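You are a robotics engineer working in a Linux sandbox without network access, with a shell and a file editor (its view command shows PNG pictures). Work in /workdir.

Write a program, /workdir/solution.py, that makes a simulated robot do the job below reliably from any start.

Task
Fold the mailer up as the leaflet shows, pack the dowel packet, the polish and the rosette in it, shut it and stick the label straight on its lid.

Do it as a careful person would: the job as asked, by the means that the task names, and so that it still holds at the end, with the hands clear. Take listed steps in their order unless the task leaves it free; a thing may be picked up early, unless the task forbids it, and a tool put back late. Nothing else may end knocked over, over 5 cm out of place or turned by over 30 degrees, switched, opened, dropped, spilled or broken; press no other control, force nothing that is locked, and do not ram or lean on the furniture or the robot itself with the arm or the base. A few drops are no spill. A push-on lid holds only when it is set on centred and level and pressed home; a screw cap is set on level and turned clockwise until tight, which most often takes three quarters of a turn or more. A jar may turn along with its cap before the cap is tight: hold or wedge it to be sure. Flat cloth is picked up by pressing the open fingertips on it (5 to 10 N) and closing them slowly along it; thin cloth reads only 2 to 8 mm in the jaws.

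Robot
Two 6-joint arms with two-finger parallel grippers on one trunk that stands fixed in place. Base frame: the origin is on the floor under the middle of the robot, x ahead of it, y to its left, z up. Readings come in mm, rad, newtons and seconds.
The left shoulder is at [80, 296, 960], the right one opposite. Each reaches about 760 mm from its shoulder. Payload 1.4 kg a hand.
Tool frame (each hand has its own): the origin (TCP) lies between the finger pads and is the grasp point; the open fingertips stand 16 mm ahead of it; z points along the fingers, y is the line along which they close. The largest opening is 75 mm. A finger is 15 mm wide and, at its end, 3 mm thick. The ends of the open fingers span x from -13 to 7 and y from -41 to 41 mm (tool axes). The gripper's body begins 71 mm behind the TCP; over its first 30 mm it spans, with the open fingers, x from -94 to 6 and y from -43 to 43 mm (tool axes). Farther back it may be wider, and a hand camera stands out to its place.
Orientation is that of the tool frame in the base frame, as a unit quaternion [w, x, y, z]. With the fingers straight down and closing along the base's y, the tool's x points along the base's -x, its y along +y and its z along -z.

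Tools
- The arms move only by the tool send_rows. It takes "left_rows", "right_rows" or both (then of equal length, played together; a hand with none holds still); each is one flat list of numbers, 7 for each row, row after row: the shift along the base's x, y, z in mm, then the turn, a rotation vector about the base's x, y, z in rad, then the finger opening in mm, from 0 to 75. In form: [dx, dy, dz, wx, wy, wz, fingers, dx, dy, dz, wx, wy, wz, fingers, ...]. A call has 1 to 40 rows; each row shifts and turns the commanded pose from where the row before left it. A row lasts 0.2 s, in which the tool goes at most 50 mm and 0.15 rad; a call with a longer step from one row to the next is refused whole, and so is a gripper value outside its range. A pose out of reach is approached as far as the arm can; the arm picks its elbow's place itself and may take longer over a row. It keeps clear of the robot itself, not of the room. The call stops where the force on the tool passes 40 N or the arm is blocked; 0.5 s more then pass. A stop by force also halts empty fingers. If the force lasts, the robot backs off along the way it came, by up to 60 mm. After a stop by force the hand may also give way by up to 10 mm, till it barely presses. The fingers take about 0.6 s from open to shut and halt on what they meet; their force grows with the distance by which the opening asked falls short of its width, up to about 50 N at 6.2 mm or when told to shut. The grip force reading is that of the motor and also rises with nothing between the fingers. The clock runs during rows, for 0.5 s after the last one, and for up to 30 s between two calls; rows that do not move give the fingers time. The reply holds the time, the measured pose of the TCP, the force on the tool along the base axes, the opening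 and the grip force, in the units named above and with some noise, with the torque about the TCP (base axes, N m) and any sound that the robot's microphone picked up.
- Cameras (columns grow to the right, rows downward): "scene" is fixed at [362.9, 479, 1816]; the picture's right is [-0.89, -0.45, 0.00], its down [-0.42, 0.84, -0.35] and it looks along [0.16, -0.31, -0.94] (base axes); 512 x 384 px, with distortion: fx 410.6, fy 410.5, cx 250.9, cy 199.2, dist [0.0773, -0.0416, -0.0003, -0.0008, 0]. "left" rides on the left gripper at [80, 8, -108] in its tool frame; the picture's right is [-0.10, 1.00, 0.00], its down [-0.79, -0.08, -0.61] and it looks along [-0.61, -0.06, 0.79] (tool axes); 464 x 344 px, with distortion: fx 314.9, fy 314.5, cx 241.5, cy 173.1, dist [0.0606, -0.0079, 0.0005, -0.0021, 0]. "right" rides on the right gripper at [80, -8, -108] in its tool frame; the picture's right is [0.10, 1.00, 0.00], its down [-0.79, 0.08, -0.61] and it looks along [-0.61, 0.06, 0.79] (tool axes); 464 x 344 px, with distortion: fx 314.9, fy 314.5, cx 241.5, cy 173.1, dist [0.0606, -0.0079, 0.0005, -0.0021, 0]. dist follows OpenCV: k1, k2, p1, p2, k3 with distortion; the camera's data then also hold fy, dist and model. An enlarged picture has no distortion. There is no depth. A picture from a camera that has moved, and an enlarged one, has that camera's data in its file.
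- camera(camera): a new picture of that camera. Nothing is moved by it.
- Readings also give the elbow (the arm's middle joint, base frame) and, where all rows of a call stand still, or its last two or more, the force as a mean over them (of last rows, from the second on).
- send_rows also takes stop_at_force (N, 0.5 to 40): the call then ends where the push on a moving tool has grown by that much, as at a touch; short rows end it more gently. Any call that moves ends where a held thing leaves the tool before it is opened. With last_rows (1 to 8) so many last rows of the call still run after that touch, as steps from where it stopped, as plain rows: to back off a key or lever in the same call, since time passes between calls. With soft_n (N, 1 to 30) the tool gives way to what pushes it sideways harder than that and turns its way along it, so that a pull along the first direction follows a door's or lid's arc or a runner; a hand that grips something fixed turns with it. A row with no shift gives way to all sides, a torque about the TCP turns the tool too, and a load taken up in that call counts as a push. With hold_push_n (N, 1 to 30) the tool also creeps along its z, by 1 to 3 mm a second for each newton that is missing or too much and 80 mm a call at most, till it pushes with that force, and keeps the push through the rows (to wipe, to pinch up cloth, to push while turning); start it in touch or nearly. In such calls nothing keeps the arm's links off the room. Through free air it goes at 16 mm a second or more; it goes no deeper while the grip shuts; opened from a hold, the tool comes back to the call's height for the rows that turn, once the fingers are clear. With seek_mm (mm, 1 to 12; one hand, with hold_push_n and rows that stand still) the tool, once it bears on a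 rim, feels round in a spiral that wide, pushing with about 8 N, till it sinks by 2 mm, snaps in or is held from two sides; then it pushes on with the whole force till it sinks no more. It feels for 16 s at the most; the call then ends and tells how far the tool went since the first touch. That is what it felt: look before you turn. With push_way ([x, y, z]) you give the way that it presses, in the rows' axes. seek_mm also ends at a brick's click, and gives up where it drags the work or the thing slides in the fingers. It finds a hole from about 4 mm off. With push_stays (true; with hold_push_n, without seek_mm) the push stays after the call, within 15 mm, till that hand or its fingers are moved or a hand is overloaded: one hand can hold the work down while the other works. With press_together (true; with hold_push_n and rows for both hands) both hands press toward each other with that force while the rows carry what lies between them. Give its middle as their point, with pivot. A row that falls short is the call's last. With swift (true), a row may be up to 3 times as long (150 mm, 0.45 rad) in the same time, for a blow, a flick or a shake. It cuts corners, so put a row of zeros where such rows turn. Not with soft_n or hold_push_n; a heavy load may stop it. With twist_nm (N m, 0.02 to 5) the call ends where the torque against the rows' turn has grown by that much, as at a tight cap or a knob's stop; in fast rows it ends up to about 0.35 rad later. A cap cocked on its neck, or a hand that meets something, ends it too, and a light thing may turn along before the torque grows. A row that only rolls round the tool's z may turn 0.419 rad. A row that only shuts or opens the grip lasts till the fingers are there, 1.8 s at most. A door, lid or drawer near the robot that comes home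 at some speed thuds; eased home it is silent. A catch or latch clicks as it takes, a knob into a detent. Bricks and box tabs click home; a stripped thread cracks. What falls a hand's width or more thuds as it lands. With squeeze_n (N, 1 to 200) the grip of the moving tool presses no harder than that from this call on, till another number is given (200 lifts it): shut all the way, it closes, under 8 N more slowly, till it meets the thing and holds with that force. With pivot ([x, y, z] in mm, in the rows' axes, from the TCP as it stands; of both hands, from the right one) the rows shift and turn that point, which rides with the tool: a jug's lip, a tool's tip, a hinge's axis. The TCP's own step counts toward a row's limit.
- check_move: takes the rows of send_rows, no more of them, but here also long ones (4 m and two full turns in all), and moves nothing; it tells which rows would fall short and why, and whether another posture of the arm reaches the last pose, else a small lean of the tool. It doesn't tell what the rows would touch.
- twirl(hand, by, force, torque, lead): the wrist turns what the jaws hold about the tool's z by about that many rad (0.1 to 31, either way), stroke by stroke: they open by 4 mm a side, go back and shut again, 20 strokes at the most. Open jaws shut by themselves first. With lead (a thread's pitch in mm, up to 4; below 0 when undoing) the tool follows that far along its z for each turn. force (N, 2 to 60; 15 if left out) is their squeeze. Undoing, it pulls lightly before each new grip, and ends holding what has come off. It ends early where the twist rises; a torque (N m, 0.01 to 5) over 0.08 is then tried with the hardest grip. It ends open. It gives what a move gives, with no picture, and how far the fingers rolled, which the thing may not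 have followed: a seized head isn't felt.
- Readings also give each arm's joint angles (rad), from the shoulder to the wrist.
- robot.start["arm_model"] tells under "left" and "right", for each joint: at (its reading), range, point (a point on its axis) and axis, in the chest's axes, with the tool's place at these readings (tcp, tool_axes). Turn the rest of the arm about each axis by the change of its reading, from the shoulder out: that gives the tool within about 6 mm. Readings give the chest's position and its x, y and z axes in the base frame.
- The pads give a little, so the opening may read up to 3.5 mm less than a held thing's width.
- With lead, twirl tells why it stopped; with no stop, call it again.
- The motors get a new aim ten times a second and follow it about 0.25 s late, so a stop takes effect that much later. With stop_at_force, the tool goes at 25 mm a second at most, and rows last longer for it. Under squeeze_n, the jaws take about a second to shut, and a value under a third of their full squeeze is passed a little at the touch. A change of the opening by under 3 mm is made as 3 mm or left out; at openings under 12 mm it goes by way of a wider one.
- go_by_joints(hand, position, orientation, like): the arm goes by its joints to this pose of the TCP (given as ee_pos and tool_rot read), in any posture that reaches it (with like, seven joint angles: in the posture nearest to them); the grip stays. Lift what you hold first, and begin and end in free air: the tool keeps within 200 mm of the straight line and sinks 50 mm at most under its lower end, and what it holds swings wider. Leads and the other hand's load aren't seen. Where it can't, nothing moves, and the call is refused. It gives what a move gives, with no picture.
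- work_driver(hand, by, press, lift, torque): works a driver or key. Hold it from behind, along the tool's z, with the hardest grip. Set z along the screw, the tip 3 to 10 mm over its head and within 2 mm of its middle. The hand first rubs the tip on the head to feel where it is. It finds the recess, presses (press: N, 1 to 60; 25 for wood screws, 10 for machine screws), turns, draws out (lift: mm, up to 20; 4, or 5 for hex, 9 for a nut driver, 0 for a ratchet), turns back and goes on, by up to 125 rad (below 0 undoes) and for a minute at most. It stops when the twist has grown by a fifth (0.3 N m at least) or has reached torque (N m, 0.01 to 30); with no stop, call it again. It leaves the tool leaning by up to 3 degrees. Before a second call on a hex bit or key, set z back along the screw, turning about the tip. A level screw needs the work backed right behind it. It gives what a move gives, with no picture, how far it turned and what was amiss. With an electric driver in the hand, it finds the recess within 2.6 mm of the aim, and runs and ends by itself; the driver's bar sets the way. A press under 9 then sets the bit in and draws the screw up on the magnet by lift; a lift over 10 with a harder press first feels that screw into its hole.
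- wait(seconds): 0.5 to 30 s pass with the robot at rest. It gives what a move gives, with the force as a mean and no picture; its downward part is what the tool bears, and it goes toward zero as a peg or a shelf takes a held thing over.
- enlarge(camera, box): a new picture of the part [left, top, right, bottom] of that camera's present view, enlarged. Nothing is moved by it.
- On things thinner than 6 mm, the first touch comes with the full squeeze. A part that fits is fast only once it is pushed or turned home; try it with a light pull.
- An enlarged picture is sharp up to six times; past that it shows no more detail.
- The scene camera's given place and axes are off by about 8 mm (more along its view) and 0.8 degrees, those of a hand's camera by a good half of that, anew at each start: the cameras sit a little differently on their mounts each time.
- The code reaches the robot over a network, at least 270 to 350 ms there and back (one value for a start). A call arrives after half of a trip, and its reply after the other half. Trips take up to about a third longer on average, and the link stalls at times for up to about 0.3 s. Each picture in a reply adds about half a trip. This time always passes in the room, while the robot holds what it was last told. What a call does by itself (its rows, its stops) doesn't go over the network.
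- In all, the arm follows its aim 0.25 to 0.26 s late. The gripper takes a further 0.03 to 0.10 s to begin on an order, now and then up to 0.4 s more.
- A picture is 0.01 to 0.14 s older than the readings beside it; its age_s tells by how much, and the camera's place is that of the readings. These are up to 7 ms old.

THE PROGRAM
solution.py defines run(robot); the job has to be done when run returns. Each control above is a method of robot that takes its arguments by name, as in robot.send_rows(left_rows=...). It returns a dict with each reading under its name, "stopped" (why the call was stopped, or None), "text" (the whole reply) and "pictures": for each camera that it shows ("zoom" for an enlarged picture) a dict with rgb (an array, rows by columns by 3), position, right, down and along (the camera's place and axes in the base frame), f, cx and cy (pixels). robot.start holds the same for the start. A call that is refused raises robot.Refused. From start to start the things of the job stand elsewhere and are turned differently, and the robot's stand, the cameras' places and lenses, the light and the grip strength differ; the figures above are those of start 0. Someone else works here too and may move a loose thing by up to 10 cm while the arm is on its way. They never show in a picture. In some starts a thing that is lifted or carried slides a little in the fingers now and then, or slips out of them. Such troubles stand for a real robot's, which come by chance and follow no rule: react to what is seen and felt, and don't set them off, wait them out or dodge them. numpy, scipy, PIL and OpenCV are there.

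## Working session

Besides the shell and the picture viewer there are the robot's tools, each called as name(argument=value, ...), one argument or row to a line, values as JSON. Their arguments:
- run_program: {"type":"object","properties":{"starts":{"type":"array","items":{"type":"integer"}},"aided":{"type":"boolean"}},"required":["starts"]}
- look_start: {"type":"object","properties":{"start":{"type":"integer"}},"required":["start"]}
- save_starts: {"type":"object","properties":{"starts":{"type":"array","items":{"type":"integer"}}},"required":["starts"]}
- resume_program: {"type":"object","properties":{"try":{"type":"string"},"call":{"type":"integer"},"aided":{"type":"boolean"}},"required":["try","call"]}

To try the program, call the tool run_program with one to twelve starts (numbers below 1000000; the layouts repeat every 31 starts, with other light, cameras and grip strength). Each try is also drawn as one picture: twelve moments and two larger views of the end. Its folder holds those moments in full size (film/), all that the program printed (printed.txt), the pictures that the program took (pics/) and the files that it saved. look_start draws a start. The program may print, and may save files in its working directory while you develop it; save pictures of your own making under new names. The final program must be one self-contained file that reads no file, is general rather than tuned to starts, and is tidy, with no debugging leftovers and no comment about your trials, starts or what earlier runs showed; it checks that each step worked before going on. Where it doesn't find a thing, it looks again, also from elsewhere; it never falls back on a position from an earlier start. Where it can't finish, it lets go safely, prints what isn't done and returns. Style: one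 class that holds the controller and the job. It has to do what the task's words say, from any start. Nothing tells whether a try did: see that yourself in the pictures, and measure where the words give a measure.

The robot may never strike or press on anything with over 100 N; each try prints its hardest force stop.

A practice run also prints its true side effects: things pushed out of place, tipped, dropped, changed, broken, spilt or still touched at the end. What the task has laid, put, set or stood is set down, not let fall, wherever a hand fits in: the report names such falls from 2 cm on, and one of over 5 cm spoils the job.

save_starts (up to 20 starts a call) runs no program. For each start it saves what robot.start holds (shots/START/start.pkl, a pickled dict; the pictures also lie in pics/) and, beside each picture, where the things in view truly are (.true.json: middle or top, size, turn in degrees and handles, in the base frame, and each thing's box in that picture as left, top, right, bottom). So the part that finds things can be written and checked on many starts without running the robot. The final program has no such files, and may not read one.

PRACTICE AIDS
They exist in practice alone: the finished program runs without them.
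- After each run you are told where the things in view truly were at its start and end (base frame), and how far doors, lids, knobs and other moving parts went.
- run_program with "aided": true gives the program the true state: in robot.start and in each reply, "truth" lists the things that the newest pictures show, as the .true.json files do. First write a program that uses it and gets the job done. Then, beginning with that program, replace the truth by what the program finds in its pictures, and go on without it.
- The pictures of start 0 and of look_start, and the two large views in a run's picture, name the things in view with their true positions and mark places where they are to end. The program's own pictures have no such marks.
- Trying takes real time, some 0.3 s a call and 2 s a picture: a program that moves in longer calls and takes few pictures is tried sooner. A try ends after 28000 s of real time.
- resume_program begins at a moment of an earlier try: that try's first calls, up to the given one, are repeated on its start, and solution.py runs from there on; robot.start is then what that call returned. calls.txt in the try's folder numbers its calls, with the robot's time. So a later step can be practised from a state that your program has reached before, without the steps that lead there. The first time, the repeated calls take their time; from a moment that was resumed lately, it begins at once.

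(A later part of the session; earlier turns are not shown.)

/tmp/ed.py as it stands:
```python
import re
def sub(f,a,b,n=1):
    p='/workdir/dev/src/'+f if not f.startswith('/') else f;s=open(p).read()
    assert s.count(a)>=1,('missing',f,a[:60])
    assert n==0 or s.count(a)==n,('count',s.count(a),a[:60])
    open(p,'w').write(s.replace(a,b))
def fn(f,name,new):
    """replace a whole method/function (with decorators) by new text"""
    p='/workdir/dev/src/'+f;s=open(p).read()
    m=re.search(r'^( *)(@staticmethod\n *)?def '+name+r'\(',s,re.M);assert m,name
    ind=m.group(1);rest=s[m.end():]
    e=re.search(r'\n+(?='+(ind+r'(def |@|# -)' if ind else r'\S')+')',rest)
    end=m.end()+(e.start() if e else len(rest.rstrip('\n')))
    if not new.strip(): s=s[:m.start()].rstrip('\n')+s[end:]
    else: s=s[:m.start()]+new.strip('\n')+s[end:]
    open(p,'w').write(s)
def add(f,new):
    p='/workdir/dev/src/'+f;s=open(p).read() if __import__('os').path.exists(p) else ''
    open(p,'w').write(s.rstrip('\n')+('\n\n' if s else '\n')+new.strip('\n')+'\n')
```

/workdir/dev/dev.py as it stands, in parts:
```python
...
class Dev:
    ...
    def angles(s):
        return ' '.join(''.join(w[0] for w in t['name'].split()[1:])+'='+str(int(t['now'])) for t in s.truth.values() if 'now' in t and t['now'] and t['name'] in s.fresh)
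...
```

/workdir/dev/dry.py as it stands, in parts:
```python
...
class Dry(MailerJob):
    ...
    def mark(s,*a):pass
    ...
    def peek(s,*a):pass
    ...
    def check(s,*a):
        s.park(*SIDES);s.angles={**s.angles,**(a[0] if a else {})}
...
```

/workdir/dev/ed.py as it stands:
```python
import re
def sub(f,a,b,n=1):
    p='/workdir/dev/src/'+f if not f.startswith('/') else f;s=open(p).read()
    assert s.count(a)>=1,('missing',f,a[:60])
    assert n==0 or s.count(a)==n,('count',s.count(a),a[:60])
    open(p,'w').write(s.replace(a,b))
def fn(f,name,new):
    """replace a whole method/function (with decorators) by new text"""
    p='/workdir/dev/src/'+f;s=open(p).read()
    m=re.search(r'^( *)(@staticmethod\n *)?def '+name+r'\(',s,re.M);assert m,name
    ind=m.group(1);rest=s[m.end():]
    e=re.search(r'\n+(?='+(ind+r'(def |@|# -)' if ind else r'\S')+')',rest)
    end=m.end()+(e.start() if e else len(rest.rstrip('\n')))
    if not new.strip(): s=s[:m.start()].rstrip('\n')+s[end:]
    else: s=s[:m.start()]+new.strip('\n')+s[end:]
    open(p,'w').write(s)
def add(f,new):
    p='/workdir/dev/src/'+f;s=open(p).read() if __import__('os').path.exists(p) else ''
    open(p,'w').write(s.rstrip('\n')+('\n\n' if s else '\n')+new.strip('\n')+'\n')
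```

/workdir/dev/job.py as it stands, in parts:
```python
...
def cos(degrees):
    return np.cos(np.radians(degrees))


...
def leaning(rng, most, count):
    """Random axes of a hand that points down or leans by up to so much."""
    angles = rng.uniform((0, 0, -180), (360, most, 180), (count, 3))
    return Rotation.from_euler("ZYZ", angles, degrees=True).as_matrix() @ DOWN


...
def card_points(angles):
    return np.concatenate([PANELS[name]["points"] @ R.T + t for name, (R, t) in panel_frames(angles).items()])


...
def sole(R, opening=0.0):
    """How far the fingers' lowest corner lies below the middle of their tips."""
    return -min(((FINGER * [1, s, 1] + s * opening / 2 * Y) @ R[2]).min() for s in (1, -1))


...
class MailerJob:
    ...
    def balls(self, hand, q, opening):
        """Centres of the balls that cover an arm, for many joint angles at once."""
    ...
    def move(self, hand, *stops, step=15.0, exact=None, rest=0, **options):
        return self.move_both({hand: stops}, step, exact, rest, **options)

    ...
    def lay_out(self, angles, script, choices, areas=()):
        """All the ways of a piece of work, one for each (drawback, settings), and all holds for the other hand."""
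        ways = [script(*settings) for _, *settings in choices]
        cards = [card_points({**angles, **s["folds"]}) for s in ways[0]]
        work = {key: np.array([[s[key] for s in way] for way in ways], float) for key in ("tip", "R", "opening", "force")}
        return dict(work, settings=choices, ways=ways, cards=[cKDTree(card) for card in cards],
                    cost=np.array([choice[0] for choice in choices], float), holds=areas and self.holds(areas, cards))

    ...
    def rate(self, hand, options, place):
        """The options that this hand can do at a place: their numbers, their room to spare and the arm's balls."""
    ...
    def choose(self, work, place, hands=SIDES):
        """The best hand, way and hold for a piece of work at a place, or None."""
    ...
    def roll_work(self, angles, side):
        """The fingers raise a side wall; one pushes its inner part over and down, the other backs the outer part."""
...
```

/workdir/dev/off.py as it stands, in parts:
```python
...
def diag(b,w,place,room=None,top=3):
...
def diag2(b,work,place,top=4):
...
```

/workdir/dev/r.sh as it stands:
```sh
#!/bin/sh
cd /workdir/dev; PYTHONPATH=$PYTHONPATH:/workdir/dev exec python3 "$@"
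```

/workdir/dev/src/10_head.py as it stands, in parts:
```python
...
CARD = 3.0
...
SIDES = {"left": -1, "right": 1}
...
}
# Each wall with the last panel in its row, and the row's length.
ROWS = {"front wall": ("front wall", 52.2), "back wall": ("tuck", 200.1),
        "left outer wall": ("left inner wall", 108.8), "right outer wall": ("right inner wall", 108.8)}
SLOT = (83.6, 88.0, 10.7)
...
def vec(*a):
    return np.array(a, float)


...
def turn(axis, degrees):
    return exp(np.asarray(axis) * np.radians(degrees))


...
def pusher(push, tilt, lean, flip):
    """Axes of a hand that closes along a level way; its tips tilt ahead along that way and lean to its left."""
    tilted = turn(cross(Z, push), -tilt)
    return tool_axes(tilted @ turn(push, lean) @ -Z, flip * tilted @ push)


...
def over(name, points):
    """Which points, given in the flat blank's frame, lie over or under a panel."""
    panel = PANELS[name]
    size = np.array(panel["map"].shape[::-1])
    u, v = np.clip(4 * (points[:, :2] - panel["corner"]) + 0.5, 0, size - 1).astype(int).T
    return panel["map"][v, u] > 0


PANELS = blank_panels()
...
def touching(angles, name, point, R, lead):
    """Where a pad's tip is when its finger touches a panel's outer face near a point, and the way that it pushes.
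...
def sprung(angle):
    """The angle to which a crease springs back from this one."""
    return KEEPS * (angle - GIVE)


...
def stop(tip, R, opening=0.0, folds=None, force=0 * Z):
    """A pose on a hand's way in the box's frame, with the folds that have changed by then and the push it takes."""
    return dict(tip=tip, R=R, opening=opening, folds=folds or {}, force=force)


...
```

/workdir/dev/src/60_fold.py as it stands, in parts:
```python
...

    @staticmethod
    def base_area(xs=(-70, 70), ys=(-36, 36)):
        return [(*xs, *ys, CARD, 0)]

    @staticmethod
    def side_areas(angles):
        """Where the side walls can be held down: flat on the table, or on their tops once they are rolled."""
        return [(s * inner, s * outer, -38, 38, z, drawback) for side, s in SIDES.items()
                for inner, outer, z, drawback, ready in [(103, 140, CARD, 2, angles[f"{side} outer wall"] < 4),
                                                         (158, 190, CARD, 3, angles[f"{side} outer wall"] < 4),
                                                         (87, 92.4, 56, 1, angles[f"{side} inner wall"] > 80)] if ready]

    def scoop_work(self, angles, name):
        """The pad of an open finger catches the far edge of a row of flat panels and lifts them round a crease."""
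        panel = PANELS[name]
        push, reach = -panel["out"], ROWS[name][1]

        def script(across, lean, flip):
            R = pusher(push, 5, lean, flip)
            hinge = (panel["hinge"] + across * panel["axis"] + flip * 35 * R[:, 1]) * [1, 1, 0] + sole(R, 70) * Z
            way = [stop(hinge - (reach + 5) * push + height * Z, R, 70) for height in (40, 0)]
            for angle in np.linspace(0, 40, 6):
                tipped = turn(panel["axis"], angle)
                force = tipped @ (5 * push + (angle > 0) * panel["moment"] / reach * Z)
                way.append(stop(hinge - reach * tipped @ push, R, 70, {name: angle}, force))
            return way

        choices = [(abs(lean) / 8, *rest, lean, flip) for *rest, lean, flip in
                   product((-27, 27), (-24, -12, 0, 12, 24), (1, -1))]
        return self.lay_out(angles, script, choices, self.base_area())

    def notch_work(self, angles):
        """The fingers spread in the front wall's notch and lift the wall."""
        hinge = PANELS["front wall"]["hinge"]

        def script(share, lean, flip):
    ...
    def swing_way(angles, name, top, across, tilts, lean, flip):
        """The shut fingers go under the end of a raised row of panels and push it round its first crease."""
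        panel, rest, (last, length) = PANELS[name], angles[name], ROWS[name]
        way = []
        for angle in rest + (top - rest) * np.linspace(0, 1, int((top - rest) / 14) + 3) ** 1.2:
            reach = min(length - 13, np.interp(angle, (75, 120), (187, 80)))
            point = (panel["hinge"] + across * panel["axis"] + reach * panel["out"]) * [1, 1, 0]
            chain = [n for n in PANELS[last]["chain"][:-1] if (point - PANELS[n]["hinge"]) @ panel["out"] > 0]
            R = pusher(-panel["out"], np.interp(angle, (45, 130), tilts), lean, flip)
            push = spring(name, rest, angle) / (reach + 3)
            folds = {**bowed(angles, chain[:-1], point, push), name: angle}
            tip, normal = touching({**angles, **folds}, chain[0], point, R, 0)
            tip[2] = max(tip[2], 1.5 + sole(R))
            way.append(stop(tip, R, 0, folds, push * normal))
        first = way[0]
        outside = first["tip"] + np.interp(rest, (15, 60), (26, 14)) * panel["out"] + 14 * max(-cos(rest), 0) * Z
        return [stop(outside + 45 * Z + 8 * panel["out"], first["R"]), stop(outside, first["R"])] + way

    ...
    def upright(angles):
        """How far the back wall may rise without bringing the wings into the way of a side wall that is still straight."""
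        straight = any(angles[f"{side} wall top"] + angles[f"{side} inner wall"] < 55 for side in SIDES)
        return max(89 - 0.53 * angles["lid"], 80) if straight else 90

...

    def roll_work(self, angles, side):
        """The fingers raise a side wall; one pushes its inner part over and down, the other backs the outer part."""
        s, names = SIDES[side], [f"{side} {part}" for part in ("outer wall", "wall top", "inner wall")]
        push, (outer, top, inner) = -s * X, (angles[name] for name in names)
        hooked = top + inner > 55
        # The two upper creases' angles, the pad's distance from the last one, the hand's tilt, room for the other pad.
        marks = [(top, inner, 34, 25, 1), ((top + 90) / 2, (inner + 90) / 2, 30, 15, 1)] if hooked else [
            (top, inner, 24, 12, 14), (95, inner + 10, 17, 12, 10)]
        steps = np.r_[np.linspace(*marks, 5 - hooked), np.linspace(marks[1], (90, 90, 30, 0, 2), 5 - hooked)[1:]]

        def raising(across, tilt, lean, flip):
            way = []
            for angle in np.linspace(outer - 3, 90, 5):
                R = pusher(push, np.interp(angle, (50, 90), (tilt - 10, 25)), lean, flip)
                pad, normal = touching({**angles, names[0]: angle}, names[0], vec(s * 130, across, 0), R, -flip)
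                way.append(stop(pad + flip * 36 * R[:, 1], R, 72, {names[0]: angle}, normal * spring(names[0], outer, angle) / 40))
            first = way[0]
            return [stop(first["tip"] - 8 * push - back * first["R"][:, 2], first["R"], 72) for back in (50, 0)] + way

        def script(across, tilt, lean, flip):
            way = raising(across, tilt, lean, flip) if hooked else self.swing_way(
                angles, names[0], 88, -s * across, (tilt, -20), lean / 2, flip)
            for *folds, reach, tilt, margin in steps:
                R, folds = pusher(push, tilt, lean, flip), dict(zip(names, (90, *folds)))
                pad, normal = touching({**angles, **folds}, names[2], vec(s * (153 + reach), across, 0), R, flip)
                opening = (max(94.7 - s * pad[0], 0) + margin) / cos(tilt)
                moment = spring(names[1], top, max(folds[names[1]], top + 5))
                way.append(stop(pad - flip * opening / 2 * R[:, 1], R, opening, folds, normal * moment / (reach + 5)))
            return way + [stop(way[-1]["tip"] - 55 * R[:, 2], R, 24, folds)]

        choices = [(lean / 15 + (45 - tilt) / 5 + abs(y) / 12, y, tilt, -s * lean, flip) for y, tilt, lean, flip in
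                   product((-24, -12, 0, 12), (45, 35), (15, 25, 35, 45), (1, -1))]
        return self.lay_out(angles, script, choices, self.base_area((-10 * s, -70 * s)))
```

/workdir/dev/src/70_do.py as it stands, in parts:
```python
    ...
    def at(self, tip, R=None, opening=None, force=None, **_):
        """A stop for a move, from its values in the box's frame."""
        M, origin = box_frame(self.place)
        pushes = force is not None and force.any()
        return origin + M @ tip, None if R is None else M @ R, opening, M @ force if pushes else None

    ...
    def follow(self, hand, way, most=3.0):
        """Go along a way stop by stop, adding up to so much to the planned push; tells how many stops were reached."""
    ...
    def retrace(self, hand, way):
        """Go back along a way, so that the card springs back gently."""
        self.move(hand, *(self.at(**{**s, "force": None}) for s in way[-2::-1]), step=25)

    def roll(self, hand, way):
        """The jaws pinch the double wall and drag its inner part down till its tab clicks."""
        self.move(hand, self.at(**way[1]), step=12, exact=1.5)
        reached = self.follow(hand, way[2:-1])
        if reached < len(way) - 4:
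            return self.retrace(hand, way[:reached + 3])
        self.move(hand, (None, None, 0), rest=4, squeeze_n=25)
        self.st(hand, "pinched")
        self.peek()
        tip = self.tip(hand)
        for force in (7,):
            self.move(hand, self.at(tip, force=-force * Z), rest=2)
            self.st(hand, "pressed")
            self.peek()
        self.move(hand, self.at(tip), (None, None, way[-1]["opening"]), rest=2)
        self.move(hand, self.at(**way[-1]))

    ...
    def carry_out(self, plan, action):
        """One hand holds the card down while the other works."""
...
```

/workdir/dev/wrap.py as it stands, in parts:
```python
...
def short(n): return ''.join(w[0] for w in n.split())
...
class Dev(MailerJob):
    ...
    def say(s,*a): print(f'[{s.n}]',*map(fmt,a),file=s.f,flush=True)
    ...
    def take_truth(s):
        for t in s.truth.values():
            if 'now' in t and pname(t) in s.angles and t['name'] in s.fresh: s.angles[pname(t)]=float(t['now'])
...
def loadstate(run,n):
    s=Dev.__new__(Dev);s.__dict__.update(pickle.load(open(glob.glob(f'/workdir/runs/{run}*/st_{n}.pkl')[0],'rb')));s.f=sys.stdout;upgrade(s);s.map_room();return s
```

```bash
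cd /workdir/dev; cat > /tmp/t.py <<'E'
from dry import *
b=Dry(loadstate('063',1036),quiet=False);b.angles.update({'right wall top':38,'right inner wall':68,'left wall top':31,'left inner wall':72})
for side in SIDES:
    s=SIDES[side];w=b.roll_work(b.angles,side)
    ang={**b.angles,f'{side} outer wall':90,f'{side} wall top':90,f'{side} inner wall':90};card=card_points(ang)
    rng=np.random.default_rng(0);n=6000;Rs=leaning(rng,60,n);tips=np.c_[np.full(n,s*88),rng.uniform(-38,38,n),58+np.array([sole(R) for R in Rs])]
    H=dict(tip=np.stack([tips,tips+10*Z-35*Rs[...,2]],1),R=np.stack([Rs,Rs],1),opening=np.zeros((n,2)),cards=[cKDTree(card)]*2)
    hand=side;k,spare,balls=b.rate(hand,w,b.place);j,free,others=b.rate(OTHER[hand],H,b.place);print(side,len(k),len(j))
    for i in range(len(k)):
        ap=((cdist(others.reshape(-1,3),balls[i,-2])-RADII).min(1).reshape(len(j),2,-1)-RADII).min((1,2));ap=np.minimum(ap,free);m=ap.argmax()
        print(w['settings'][k[i]],ap[m].round(1),tips[j[m]].round(),Rs[j[m]][:,2].round(2),Rs[j[m]][:,0].round(2))
E
./r.sh /tmp/t.py
```

```text
left 11 543
(3.666666666666667, -24, 45, 25, -1) -6.8 [-88. -28.  62.] [-0.74  0.23 -0.64] [-0.6  -0.67  0.45]
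(5.666666666666667, -24, 35, 25, -1) -6.8 [-88. -28.  62.] [-0.74  0.23 -0.64] [-0.6  -0.67  0.45]
(2.666666666666667, -12, 45, 25, -1) -10.2 [-88.  -6.  62.] [-0.75  0.39 -0.53] [-0.11 -0.87 -0.48]
(4.666666666666667, -12, 35, 25, -1) -10.2 [-88.  -6.  62.] [-0.75  0.39 -0.53] [-0.11 -0.87 -0.48]
(1.6666666666666667, 0, 45, 25, -1) -3.9 [-88. -35.  60.] [-0.42  0.67 -0.62] [-0.82 -0.56 -0.05]
(3.666666666666667, 0, 35, 25, -1) -3.9 [-88. -35.  60.] [-0.42  0.67 -0.62] [-0.82 -0.56 -0.05]
(4.333333333333334, 0, 35, 35, -1) -7.6 [-88.  -6.  62.] [-0.75  0.39 -0.53] [-0.11 -0.87 -0.48]
(3.3333333333333335, 12, 45, 35, -1) -8.5 [-88. -33.  61.] [ 0.26  0.77 -0.58] [ 0.8  -0.51 -0.32]
(4.0, 12, 45, 45, -1) -10.9 [-88.  -8.  62.] [-0.73  0.44 -0.52] [-0.31 -0.9  -0.32]
(5.333333333333334, 12, 35, 35, -1) -8.5 [-88. -33.  61.] [ 0.26  0.77 -0.58] [ 0.8  -0.51 -0.32]
(6.0, 12, 35, 45, -1) -10.9 [-88.  -8.  62.] [-0.73  0.44 -0.52] [-0.31 -0.9  -0.32]
right 22 721
(3.666666666666667, -24, 45, -25, 1) -9.1 [ 88. -30.  62.] [ 0.73  0.25 -0.64] [ 0.57 -0.74  0.36]
(4.333333333333334, -24, 45, -35, 1) -7.5 [88. -9. 60.] [ 0.71  0.43 -0.56] [ 0.58 -0.8   0.13]
(5.0, -24, 45, -45, 1) -6.8 [88. -9. 60.] [ 0.71  0.43 -0.56] [ 0.58 -0.8   0.13]
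(5.666666666666667, -24, 35, -25, 1) -9.1 [ 88. -30.  62.] [ 0.73  0.25 -0.64] [ 0.57 -0.74  0.36]
(6.333333333333334, -24, 35, -35, 1) -7.5 [88. -9. 60.] [ 0.71  0.43 -0.56] [ 0.58 -0.8   0.13]
(7.0, -24, 35, -45, 1) -6.8 [88. -9. 60.] [ 0.71  0.43 -0.56] [ 0.58 -0.8   0.13]
(2.666666666666667, -12, 45, -25, 1) -6.2 [ 88. -33.  62.] [ 0.76  0.4  -0.52] [-0.23  0.9   0.36]
(3.3333333333333335, -12, 45, -35, 1) -7.7 [ 88. -19.  61.] [ 0.68  0.48 -0.55] [ 0.65 -0.75  0.15]
(4.0, -12, 45, -45, 1) -9.7 [88. -9. 60.] [ 0.71  0.43 -0.56] [ 0.58 -0.8   0.13]
(4.666666666666667, -12, 35, -25, 1) -6.2 [ 88. -33.  62.] [ 0.76  0.4  -0.52] [-0.23  0.9   0.36]
(5.333333333333334, -12, 35, -35, 1) -7.7 [ 88. -19.  61.] [ 0.68  0.48 -0.55] [ 0.65 -0.75  0.15]
(6.0, -12, 35, -45, 1) -9.7 [88. -9. 60.] [ 0.71  0.43 -0.56] [ 0.58 -0.8   0.13]
(1.6666666666666667, 0, 45, -25, 1) 0.8 [ 88. -33.  62.] [ 0.76  0.4  -0.52] [-0.23  0.9   0.36]
(2.3333333333333335, 0, 45, -35, 1) -6.9 [88. -9. 60.] [ 0.71  0.43 -0.56] [ 0.58 -0.8   0.13]
(3.0, 0, 45, -45, 1) -6.1 [ 88. -16.  60.] [ 0.73  0.42 -0.55] [ 0.56 -0.82  0.12]
(3.666666666666667, 0, 35, -25, 1) 0.8 [ 88. -33.  62.] [ 0.76  0.4  -0.52] [-0.23  0.9   0.36]
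(4.333333333333334, 0, 35, -35, 1) -6.9 [88. -9. 60.] [ 0.71  0.43 -0.56] [ 0.58 -0.8   0.13]
(5.0, 0, 35, -45, 1) -6.1 [ 88. -16.  60.] [ 0.73  0.42 -0.55] [ 0.56 -0.82  0.12]
(3.3333333333333335, 12, 45, -35, 1) -3.7 [ 88. -33.  62.] [ 0.76  0.4  -0.52] [-0.23  0.9   0.36]
(4.0, 12, 45, -45, 1) -10.0 [88. -9. 60.] [ 0.71  0.43 -0.56] [ 0.58 -0.8   0.13]
(5.333333333333334, 12, 35, -35, 1) -3.7 [ 88. -33.  62.] [ 0.76  0.4  -0.52] [-0.23  0.9   0.36]
(6.0, 12, 35, -45, 1) -10.0 [88. -9. 60.] [ 0.71  0.43 -0.56] [ 0.58 -0.8   0.13]
```

```bash
cd /workdir/dev; cat > /tmp/e1.py <<'E'
from ed import *
sub('10_head.py','''# Each wall with the last panel in its row, and the row's length.
ROWS = {"front wall": ("front wall", 52.2), "back wall": ("tuck", 200.1),
        "left outer wall": ("left inner wall", 108.8), "right outer wall": ("right inner wall", 108.8)}''',
'''# For some panels: the last one in their row, the row's length, and how far out it is pushed once it stands upright.
ROWS = {"front wall": ("front wall", 52.2, 39), "back wall": ("tuck", 200.1, 80),
        "left wall top": ("left inner wall", 55.8, 22), "right wall top": ("right inner wall", 55.8, 22)}''')
fn('60_fold.py','scoop_work','''
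    @staticmethod
    def scoop_way(name, reach, top, across, lean, flip, tilt=5, height=0):
        """The pad of an open finger catches the far end of a row of flat panels and lifts them round a crease."""
        panel = PANELS[name]
        push = -panel["out"]
        R = pusher(push, tilt, lean, flip)
        hinge = (panel["hinge"] + across * panel["axis"] + flip * 35 * R[:, 1]) * [1, 1, 0]
        hinge += (sole(R, 70) + flip * 35 * R[2, 1] * (tilt > 5) * 0) * Z
        end = height * Z - reach * push
        way = [stop(hinge + end - 5 * push + lift * Z, R, 70) for lift in (40, 0)]
        for angle in np.linspace(0, top, 6):
            tipped = turn(panel["axis"], angle)
            force = tipped @ (5 * push + (angle > 0) * panel["moment"] / reach * Z)
            way.append(stop(hinge + tipped @ end, R, 70, {name: angle}, force))
        return way

    def lid_work(self, angles):
        choices = [(abs(lean) / 8, across, lean, flip)
                   for across, lean, flip in product((-27, 27), (-24, -12, 0, 12, 24), (1, -1))]
        return self.lay_out(angles, lambda *settings: self.scoop_way("back wall", 200.1, 40, *settings), choices,
                            self.base_area())

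    def crease_work(self, angles, side):
        """While a side wall's outer part is pinned flat, the rest of it is lifted and folded over."""
        s, name = SIDES[side], f"{side} wall top"

        def script(across, tilts, lean, flip):
            way = self.scoop_way(name, 55.8, 50, across, lean, flip)
            return way + self.swing_way({**angles, name: sprung(42)}, name, 135, across, tilts, lean, flip)

        choices = [(abs(lean) / 8, across, tilts, lean, flip) for across, tilts, lean, flip in
                   product((-27, 27), ((45, 45), (40, 20)), (-24, -12, 0, 12, 24), (1, -1))]
        return self.lay_out(angles, script, choices, [(s * 103, s * 125, -46, 46, CARD, 0)])
''')
sub('60_fold.py','''        hinge += (sole(R, 70) + flip * 35 * R[2, 1] * (tilt > 5) * 0) * Z
''','''        hinge += sole(R, 70) * Z
''')
sub('60_fold.py','panel, rest, (last, length) = PANELS','panel, rest, (last, length, near) = PANELS')
sub('60_fold.py','reach = min(length - 13, np.interp(angle, (75, 120), (187, 80)))','reach = np.interp(angle, (75, 120), (length - 13, near))')
sub('60_fold.py','''chain = [n for n in PANELS[last]["chain"][:-1] if (point - PANELS[n]["hinge"]) @ panel["out"] > 0]''',
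'''chain = [n for n in PANELS[last]["chain"]
                     if name in PANELS[n]["chain"] and (point - PANELS[n]["hinge"]) @ panel["out"] > 0]''')
E
./r.sh /tmp/e1.py; sh build.sh; cat > /tmp/t.py <<'E'
from dry import *
for r,n in (('051',504),('058',663)):
    b=Dry(loadstate(r,n),quiet=False);print(b.place.round(),b.edge,{short(k):round(v) for k,v in b.angles.items() if abs(v)>1})
    for side in SIDES:
        w=b.crease_work(b.angles,side);p=b.choose(w,b.place);print(side,len(w['holds']['tip']),p and (p['hand'],p['settings'],round(p['score'],1),p['hold'][0]['tip'].round(),p['hold'][0]['R'][:,2].round(2),p['hold'][0]['opening']))
        if not p: diag(b,w,b.place,top=1);diag2(b,w,b.place,2)
E
./r.sh /tmp/t.py
```

```text
[383.  64. -96.] 246.0 {'fw': 82, 'bw': 87, 'l': 13, 'lbe': -13, 'rbe': -14}
left 0 None
left 9 (3.0, -27, (45, 45), 24, -1) gap 22.4 stop 2 ball 30 [-78.0, -40.0, -101.0, 0.0, 17.0] at [-138.    3.  133.] slack 0.67 stop 1 joint 2
  holds for right 0 of 0
right 39 (3.0, 27, (40, 20), 24, -1) gap -16.9 stop 8 ball 39 [84.0, 0.0, -127.0, 0.0, 26.0] at [ -12. -195.  101.] slack -0.3 stop 0 joint 2
  holds for left 0 of 0
right 0 None
left 10 (3.0, -27, (40, 20), -24, 1) gap -15.0 stop 8 ball 39 [84.0, 0.0, -127.0, 0.0, 26.0] at [ 165. -173.  104.] slack -0.3 stop 8 joint 3
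  holds for right 0 of 0
right 0 (3.0, -27, (45, 45), -24, 1) gap 0.4 stop 3 ball 29 [-44.0, 40.0, -101.0, 0.0, 17.0] at [136.  26. 129.] slack 0.48 stop 8 joint 2
  holds for left 0 of 0
[ 387.   59. -100.] 246.0 {'fw': 83, 'bw': 87, 'l': 15, 'lfe': 95, 'rfe': 97, 'lbe': 91, 'rbe': 95}
left 2 None
left 9 (3.0, -27, (45, 45), 24, -1) gap 19.5 stop 2 ball 30 [-78.0, -40.0, -101.0, 0.0, 17.0] at [-138.    3.  133.] slack 0.67 stop 8 joint 4
  holds for right 0 of 2
right 39 (3.0, 27, (40, 20), 24, -1) gap -14.1 stop 7 ball 30 [-78.0, -40.0, -101.0, 0.0, 17.0] at [-47.  27. 165.] slack -0.3 stop 0 joint 2
  holds for left 0 of 2
right 0 None
left 10 (3.0, -27, (40, 20), -24, 1) gap -20.4 stop 8 ball 39 [84.0, 0.0, -127.0, 0.0, 26.0] at [ 173. -174.  104.] slack -0.3 stop 8 joint 3
  holds for right 0 of 0
right 16 (1.5, -27, (40, 20), 12, 1) gap -1.8 stop 2 ball 25 [-9.0, 40.0, -101.0, 0.0, 17.0] at [136.  57. 105.] slack 0.62 stop 7 joint 3
  holds for left 0 of 0
```

```bash
cd /workdir/dev; cat > /tmp/t.py <<'E'
from dry import *
for r,n in (('051',504),('058',663)):
    b=Dry(loadstate(r,n),quiet=False);s=1;name='right wall top'
    for top in (135,120):
        way=b.swing_way({**b.angles,name:18},name,top,0,(45,45),0,1);cards=[card_points({**b.angles,**x['folds']}) for x in way]
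        print(way[-1]['folds'],way[-1]['tip'])
        rng=np.random.default_rng(0);N=30000;Rs=leaning(rng,60,N);tips=np.c_[rng.uniform(100,135,N),rng.uniform(-46,46,N),3+np.array([sole(R) for R in Rs])]
        balls=tips[:,None]+HAND[:,:3]@Rs.transpose(0,2,1)
        swept=cKDTree(np.concatenate([c[c[:,2]>6] for c in cards]))
        G=swept.query(balls,distance_upper_bound=80)[0]-1.5-HAND[:,4];g=np.minimum(G[:,:22].min(1),G[:,22:].min(1)-2)
        print((g>3).sum(),(g>0).sum())
        for i in np.argsort(-g)[:6]: print(' ',g[i].round(1),tips[i].round(),Rs[i][:,2].round(2),Rs[i][:,0].round(2))
E
./r.sh /tmp/t.py
```

```text
{'right inner wall': np.float64(8.497652892561973), 'right wall top': np.float64(135.0)} [130.21206418   0.          16.75089156]
0 1
  1.4 [100. -25.   4.] [ 0.16 -0.01 -0.99] [0.98 0.07 0.16]
  -0.0 [101. -25.   6.] [ 0.33 -0.11 -0.94] [0.94 0.03 0.33]
  -0.1 [101. -32.   4.] [ 0.19  0.11 -0.98] [ 0.98 -0.11  0.18]
  -0.2 [107. -23.   8.] [ 0.69  0.32 -0.64] [-0.16 -0.8  -0.57]
  -0.4 [103.  -1.   7.] [ 0.47  0.46 -0.76] [ 0.15 -0.88 -0.45]
  -0.4 [101.  -3.   8.] [ 0.69  0.07 -0.72] [-0.67  0.43 -0.6 ]
{'right inner wall': np.float64(8.497652892561973), 'right wall top': np.float64(120.0)} [134.66353045   0.          20.33697551]
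15 53
  8.2 [100. -25.   4.] [ 0.16 -0.01 -0.99] [0.98 0.07 0.16]
  7.0 [104. -13.   4.] [ 0.15  0.16 -0.98] [ 0.99 -0.    0.15]
  6.0 [103. -25.   4.] [ 0.11  0.01 -0.99] [0.99 0.13 0.11]
  5.6 [103.   4.   8.] [ 0.32  0.61 -0.73] [ 0.01 -0.77 -0.64]
  5.3 [107. -13.   5.] [ 0.19  0.19 -0.96] [ 0.98 -0.06  0.18]
  5.0 [101. -22.   4.] [ 0.06  0.13 -0.99] [1.   0.03 0.07]
{'right inner wall': np.float64(8.497652892561973), 'right wall top': np.float64(135.0)} [130.21206418   0.          16.75089156]
23 89
  6.3 [108. -44.   9.] [-0.02  0.77 -0.64] [0.35 0.6  0.72]
  5.9 [104. -43.   6.] [-0.05  0.84 -0.54] [-0.98  0.06  0.18]
  5.6 [101.  45.   8.] [-0.52 -0.63 -0.58] [ 0.45 -0.78  0.44]
  5.4 [114. -45.   5.] [ 0.42  0.65 -0.63] [-0.9   0.42 -0.16]
  5.4 [110. -43.   7.] [-0.1   0.81 -0.57] [0.86 0.36 0.36]
  5.1 [102. -45.   6.] [-0.01  0.67 -0.74] [-0.94  0.25  0.25]
{'right inner wall': np.float64(8.497652892561973), 'right wall top': np.float64(120.0)} [134.66353045   0.          20.33697551]
133 272
  10.0 [112.  44.   5.] [-0.28 -0.77 -0.57] [ 0.92 -0.39  0.07]
  9.8 [110.  41.   6.] [ 0.14 -0.8  -0.59] [-0.9  -0.35  0.27]
  9.4 [112.  46.   6.] [-0.42 -0.75 -0.52] [ 0.77 -0.6   0.24]
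  9.2 [117.  45.  10.] [ 0.21 -0.77 -0.61] [-0.36 -0.64  0.68]
  9.1 [114.  45.   6.] [-0.15 -0.68 -0.72] [ 0.87 -0.44  0.24]
  9.1 [113. -44.  16.] [ 0.15  0.83 -0.53] [-0.    0.54  0.84]
```

```bash
cd /workdir/dev; cat > /tmp/e1.py <<'E'
from ed import *
sub('10_head.py','''"left wall top": ("left inner wall", 55.8, 22), "right wall top": ("right inner wall", 55.8, 22)}''',
'''"left outer wall": ("left inner wall", 108.8, 84), "right outer wall": ("right inner wall", 108.8, 84)}''')
fn('60_fold.py','scoop_way','')
fn('60_fold.py','lid_work','''
    def scoop_work(self, angles, name):
        """The pad of an open finger catches the far edge of a row of flat panels and lifts them round a crease."""
        panel = PANELS[name]
        push, reach = -panel["out"], ROWS[name][1]

        def script(across, lean, flip):
            R = pusher(push, 5, lean, flip)
            hinge = (panel["hinge"] + across * panel["axis"] + flip * 35 * R[:, 1]) * [1, 1, 0] + sole(R, 70) * Z
            way = [stop(hinge - (reach + 5) * push + height * Z, R, 70) for height in (40, 0)]
            for angle in np.linspace(0, 40, 6):
                tipped = turn(panel["axis"], angle)
                force = tipped @ (5 * push + (angle > 0) * panel["moment"] / reach * Z)
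                way.append(stop(hinge - reach * tipped @ push, R, 70, {name: angle}, force))
            return way

        choices = [(abs(lean) / 8, *rest, lean, flip) for *rest, lean, flip in
                   product((-27, 27), (-24, -12, 0, 12, 24), (1, -1))]
        return self.lay_out(angles, script, choices, self.base_area())
''')
fn('60_fold.py','crease_work','''
    def crease_work(self, angles, side):
        """The shut fingers raise a side wall, bend its upper part over the ears and press that down outside them."""
        s, names = SIDES[side], [f"{side} {part}" for part in ("outer wall", "wall top", "inner wall")]
        # The three creases' angles, the fingertips' distance from the last one, and their push.
        marks = [(90, 10, 5, 24, 1), (90, 35, 8, 22, 2.5), (90, 60, 10, 20, 3), (80, 80, 10, 18, 3.5), (68, 96, 5, 16, 4),
                 (56, 107, 0, 15, 5), (44, 114, 0, 15, 6), (32, 121, 0, 15, 6)]

        def script(across, tilt, lean, flip):
            way = self.swing_way(angles, names[0], 88, -s * across, (tilt, -10), lean, flip)
            R = pusher(-s * X, 17, lean, flip)
            for *folds, reach, push in marks:
                folds = dict(zip(names, folds))
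                tip, normal = touching({**angles, **folds}, names[2], vec(s * (153 + reach), across, 0), R, 0)
                way.append(stop(tip, R, 0, folds, push * normal))
            return way + [stop(tip - 25 * normal, R), stop(tip - 25 * normal + 25 * s * X + 20 * Z, R)]

        choices = [(lean / 10 + (45 - tilt) / 5 + abs(y) / 12, y, tilt, -s * lean, flip) for y, tilt, lean, flip in
                   product((-24, -12, 0), (45, 35), (5, 15, 25, 35), (1, -1))]
        return self.lay_out(angles, script, choices, self.base_area((-10 * s, -70 * s)))
''')
E
./r.sh /tmp/e1.py; sh build.sh; cat > /tmp/t.py <<'E'
from dry import *
for r,n in (('063',972),('058',684)):
    b=Dry(loadstate(r,n),quiet=False);print(b.place.round(),b.edge,{short(k):round(v) for k,v in b.angles.items() if abs(v)>1})
    for side in SIDES:
        w=b.crease_work(b.angles,side);p=b.choose(w,b.place);print(side,len(w['holds']['tip']),p and (p['hand'],p['settings'],round(p['score'],1),p['hold'][0]['tip'].round(),p['hold'][0]['R'][:,2].round(2),p['hold'][0]['opening']))
        if not p: diag(b,w,b.place,top=1);diag2(b,w,b.place,2)
for s in w['ways'][0]: print(s['tip'].round(),s['force'].round(1),[round(a) for a in s['folds'].values()])
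E
./r.sh /tmp/t.py
```

```text
[419.  88. -73.] 246.0 {'fw': 84, 'bw': 78, 'l': 10, 'lfe': 93, 'rfe': 78, 'lbe': 91, 'rbe': 95, 'lw': 10, 'low': 52, 'row': 6, 'lwt': 33, 'liw': 76}
left 267 ('left', (2.5, 0, 45, 25, -1), np.float64(10.9), array([ 40., -15.,   6.]), array([-0.11,  0.4 , -0.91]), np.float64(62.0))
right 112 ('right', (6.5, -12, 35, -35, 1), np.float64(5.2), array([-43., -14.,   5.]), array([ 0.33,  0.1 , -0.94]), np.float64(0.0))
[387.  58. -99.] 246.0 {'fw': 83, 'bw': 88, 'l': 14, 'lfe': 94, 'rfe': 97, 'lbe': 91, 'rbe': 96, 'low': 5}
left 32 ('left', (5.5, -24, 45, 35, -1), np.float64(-0.5), array([ 22., -24.,   6.]), array([-0.42,  0.1 , -0.9 ]), np.float64(0.0))
right 30 None
left 6 (5.5, -24, 45, -35, 1) gap -26.0 stop 0 ball 39 [84.0, 0.0, -127.0, 0.0, 26.0] at [ 183. -207.   87.] slack -0.3 stop 0 joint 3
  holds for right 12 of 30
right 46 (5.5, 0, 35, -35, 1) gap -2.3 stop 0 ball 39 [84.0, 0.0, -127.0, 0.0, 26.0] at [ 255. -142.   96.] slack 0.17 stop 0 joint 2
  holds for left 10 of 30
[223. -24.  48.] [0. 0. 0.] []
[215. -24.   3.] [0. 0. 0.] []
[189. -24.   3.] [-0.  0.  0.] [0, 0, 0]
[192. -24.   3.] [-0.1  0.   0.4] [3, 3, 7]
[187. -24.  27.] [-0.4  0.   0.7] [5, 6, 17]
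[179. -24.  46.] [-0.5  0.   0.6] [5, 6, 27]
[167. -24.  64.] [-0.6  0.   0.5] [5, 6, 38]
[151. -24.  78.] [-0.7  0.   0.4] [5, 6, 50]
[134. -24.  88.] [-0.8  0.   0.2] [5, 6, 62]
[114. -24.  95.] [-0.8  0.   0. ] [5, 6, 75]
[ 93. -24.  94.] [-0.8  0.  -0.1] [5, 6, 88]
[ 89. -24.  85.] [-1.   0.  -0.3] [90, 10, 5]
[ 76. -24.  78.] [-1.8  0.  -1.7] [90, 35, 8]
[ 69. -24.  67.] [-1.   0.  -2.8] [90, 60, 10]
[ 79. -24.  61.] [-0.6  0.  -3.4] [80, 80, 10]
[ 91. -24.  58.] [-0.8  0.  -3.9] [68, 96, 5]
[103. -24.  54.] [-1.5  0.  -4.8] [56, 107, 0]
[112. -24.  49.] [-2.2  0.  -5.6] [44, 114, 0]
[120. -24.  42.] [-2.7  0.  -5.3] [32, 121, 0]
[131. -24.  64.] [0. 0. 0.] []
[156. -24.  84.] [0. 0. 0.] []
```

```bash
cd /workdir/dev; cat > /tmp/e1.py <<'E'
from ed import *
fn('60_fold.py','roll_work','''
    def roll_work(self, angles, side):
        """One finger pushes a side wall's bent inner part over and down, while the other backs the outer part."""
        s, names = SIDES[side], [f"{side} {part}" for part in ("outer wall", "wall top", "inner wall")]
        outer, top, inner = (angles[name] for name in names)
        # The three creases' angles, the pad's distance from the last one, the hand's tilt, room for the other pad.
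        marks = [(outer - 4, top - 3, inner, 28, 25, 10), (90, top + 8, inner + 8, 28, 20, 5), (90, 92, 30, 26, 12, 5),
                 (90, 90, 90, 30, 0, 2)]
        steps = np.concatenate([np.linspace(a, b, n, endpoint=False) for a, b, n in zip(marks, marks[1:], (3, 1, 3))] + [marks[3:]])

        def script(across, lean, flip):
            way = []
            for *folds, reach, tilt, margin in steps:
                R, folds = pusher(-s * X, tilt, lean, flip), dict(zip(names, folds))
                pad, normal = touching({**angles, **folds}, names[2], vec(s * (153 + reach), across, 0), R, flip)
                opening = (max(94.7 + 53 * cos(folds[names[0]]) - s * pad[0], 0) + margin) / cos(tilt)
                push = np.interp(sum(folds.values()) - outer - top - inner, (0, 50, 100), (0, 1.2, 2.4))
                way.append(stop(pad - flip * opening / 2 * R[:, 1], R, opening, folds, normal * push))
            first = way[0]
            start = [stop(first["tip"] + 4 * Z - back * first["R"][:, 2], first["R"], first["opening"]) for back in (55, 4)]
            return start + way + [stop(way[-1]["tip"] - 55 * R[:, 2], R, 24, folds)]

        choices = [(lean / 10 + abs(y) / 12, y, -s * lean, flip)
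                   for y, lean, flip in product((-24, -12, 0, 12), (5, 15, 25, 35), (1, -1))]
        return self.lay_out(angles, script, choices, self.base_area((-10 * s, -70 * s)))
''')
sub('70_do.py','''    def roll(self, hand, way):''','''    def crease(self, hand, way):
        self.move(hand, self.at(**way[1]), step=12, exact=1.5)
        reached = self.follow(hand, way[2:-2])
        if reached < len(way) - 8:
            return self.retrace(hand, way[:reached + 3])
        self.move(hand, *(self.at(**s) for s in way[-2:]), step=10)
        self.peek()

    def roll(self, hand, way):''')
E
./r.sh /tmp/e1.py; sh build.sh; cat > /tmp/t.py <<'E'
from dry import *
b=Dry(loadstate('063',972),quiet=False);b.angles.update({'right outer wall':45,'right wall top':68,'right inner wall':3})
for side in ['right']:
    w=b.roll_work(b.angles,side);p=b.choose(w,b.place);print(side,len(w['holds']['tip']),p and (p['hand'],p['settings'],round(p['score'],1),p['hold'][0]['tip'].round(),p['hold'][0]['R'][:,2].round(2),p['hold'][0]['opening']))
    if not p: diag(b,w,b.place,top=1);diag2(b,w,b.place,2)
for s in w['ways'][0]: print(s['tip'].round(),round(s['opening']),s['force'].round(1),[round(a) for a in s['folds'].values()])
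E
./r.sh /tmp/t.py
cat > ../solution.py <<'E'
import sys; sys.path.insert(0,'/workdir/dev')
from exp import *
def run(robot):
    b=Dev(robot,('063',972));b.watching=1
    b.angles.update({'right front ear':88,'right back ear':90,'left wall top':31,'left inner wall':72,'left outer wall':48,'left wing':0})
    try:
        b.carry_out(b.choose(b.crease_work(b.angles,'right'),b.place),b.crease);b.mark('creased')
        b.check({'right outer wall':45,'right wall top':68,'right inner wall':3});b.take_truth();b.mark('seen')
        b.carry_out(b.choose(b.roll_work(b.angles,'right'),b.place),b.roll);b.mark('rolled')
        b.check({'right outer wall':90,'right wall top':90,'right inner wall':90});b.mark('seen')
    except Exception: b.say(traceback.format_exc())
E
```

```text
right 169 ('right', (2.5, 0, -25, 1), np.float64(-1.0), array([-33.,  24.,   8.]), array([ 0.25,  0.6 , -0.76]), np.float64(0.0))
[158. -29. 119.] 22 [0. 0. 0.] []
[137. -24.  73.] 22 [0. 0. 0.] []
[135. -24.  66.] 22 [-0.  0. -0.] [41, 65, 3]
[116. -24.  68.] 33 [-0.3  0.  -0.2] [57, 69, 6]
[ 97. -24.  63.] 41 [-0.4  0.  -0.8] [74, 72, 8]
[ 79. -24.  52.] 44 [-0.1  0.  -1.5] [90, 76, 11]
[ 82. -24.  38.] 37 [ 1.2  0.  -2. ] [90, 92, 30]
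[ 83. -24.  32.] 31 [ 1.9  0.  -1.5] [90, 91, 50]
[ 86. -24.  27.] 23 [ 2.3  0.  -0.8] [90, 91, 70]
[ 91. -24.  25.] 12 [ 2.4  0.  -0. ] [90, 90, 90]
[ 91. -29.  79.] 24 [0. 0. 0.] [90, 90, 90]
```

resume_program(
  try="063_start20",
  call=972,
  aided=true,
)

```text
start 20: the program ran to its end; ended at 2836 s after 82 calls; force stops 0; side effects: none; picture: runs/064_start20/film.png
truly, at the start (base frame, mm): mailer middle [453.0, 93.0, 741.0], turned -108.0 degrees; dowel packet middle [427.0, -198.0, 750.0], turned 113.0 degrees; mailer inside top [456.0, 92.0, 743.0], turned -108.0 degrees; polish middle [323.0, -365.0, 749.0], turned -75.0 degrees; rosette middle [418.0, -281.0, 749.0], turned 3.0 degrees; label middle [587.0, -159.0, 815.0], turned -59.0 degrees; mailer right front ear middle [346.0, 10.0, 741.0], turned to -0.0 degrees (shut 90.0, open 0.0); mailer front wall middle [378.0, 117.0, 741.0], turned to 0.0 degrees (shut 90.0, open 0.0); mailer right outer wall middle [416.0, -21.0, 741.0], turned to -0.0 degrees (shut 90.0, open 0.0); mailer right wall top middle [407.0, -49.0, 741.0], turned to -0.0 degrees (shut 90.0, open 0.0); mailer right inner wall middle [398.0, -77.0, 741.0], turned to 0.0 degrees (shut 90.0, open 0.0); mailer left front ear middle [413.0, 224.0, 741.0], turned to -0.0 degrees (shut 90.0, open 0.0); mailer right back ear middle [492.0, -37.0, 741.0], turned to 0.0 degrees (shut 90.0, open 0.0); mailer back wall middle [527.0, 70.0, 741.0], turned to -0.0 degrees (shut 90.0, open 0.0); mailer left outer wall middle [489.0, 208.0, 741.0], turned to -0.0 degrees (shut 90.0, open 0.0); label feeder middle [624.0, -137.0, 777.0], turned -59.0 degrees
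truly, at the end (base frame, mm): mailer middle [420.0, 91.0, 741.0], turned -72.0 degrees; dowel packet middle [427.0, -198.0, 750.0], turned 113.0 degrees; mailer inside top [424.0, 92.0, 743.0], turned -72.0 degrees; polish middle [323.0, -365.0, 749.0], turned -75.0 degrees; rosette middle [418.0, -281.0, 749.0], turned 3.0 degrees; label middle [587.0, -159.0, 815.0], turned -59.0 degrees; mailer right inner wall middle [459.0, -25.0, 817.0], turned to 1.5 degrees (shut 90.0, open 0.0); mailer right wall top middle [460.0, -27.0, 788.0], turned to 38.5 degrees (shut 90.0, open 0.0); mailer right lid wing middle [513.0, 16.0, 844.0], turned to 0.2 degrees (shut 90.0, open 0.0); mailer right front ear middle [416.0, -3.0, 770.0], turned to 94.2 degrees (shut 90.0, open 0.0); mailer right outer wall middle [455.0, -12.0, 763.0], turned to 53.8 degrees (shut 90.0, open 0.0); mailer right back ear middle [481.0, 18.0, 771.0], turned to 93.3 degrees (shut 90.0, open 0.0); mailer tuck flap middle [485.0, 113.0, 916.0], turned to 1.0 degrees (shut 90.0, open 0.0); mailer lid middle [482.0, 112.0, 843.0], turned to 8.5 degrees (shut 90.0, open 0.0); mailer front wall middle [367.0, 74.0, 767.0], turned to 80.3 degrees (shut 90.0, open 0.0); label feeder middle [624.0, -137.0, 777.0], turned -59.0 degrees
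truly, parts that move: mailer right front ear turns from 90 (shut) to 0 (open) degrees: -0 at the start, -0 to 125.1 on the way, 94.2 at the end; mailer front wall turns from 90 (shut) to 0 (open) degrees: 0 at the start, 0 to 90.2 on the way, 80.3 at the end; mailer right outer wall turns from 90 (shut) to 0 (open) degrees: -0 at the start, -0 to 94.5 on the way, 53.8 at the end; mailer right wall top turns from 90 (shut) to 0 (open) degrees: -0 at the start, -0 to 74.7 on the way, 38.5 at the end; mailer right inner wall turns from 90 (shut) to 0 (open) degrees: 0 at the start, -1.3 to 14.3 on the way, 1.5 at the end; mailer left front ear turns from 90 (shut) to 0 (open) degrees: -0 at the start, -0 to 88.4 on the way, 88.4 at the end; mailer right back ear turns from 90 (shut) to 0 (open) degrees: 0 at the start, 0 to 112.6 on the way, 93.3 at the end; mailer back wall turns from 90 (shut) to 0 (open) degrees: -0 at the start, -0 to 83.8 on the way, 78.6 at the end
```

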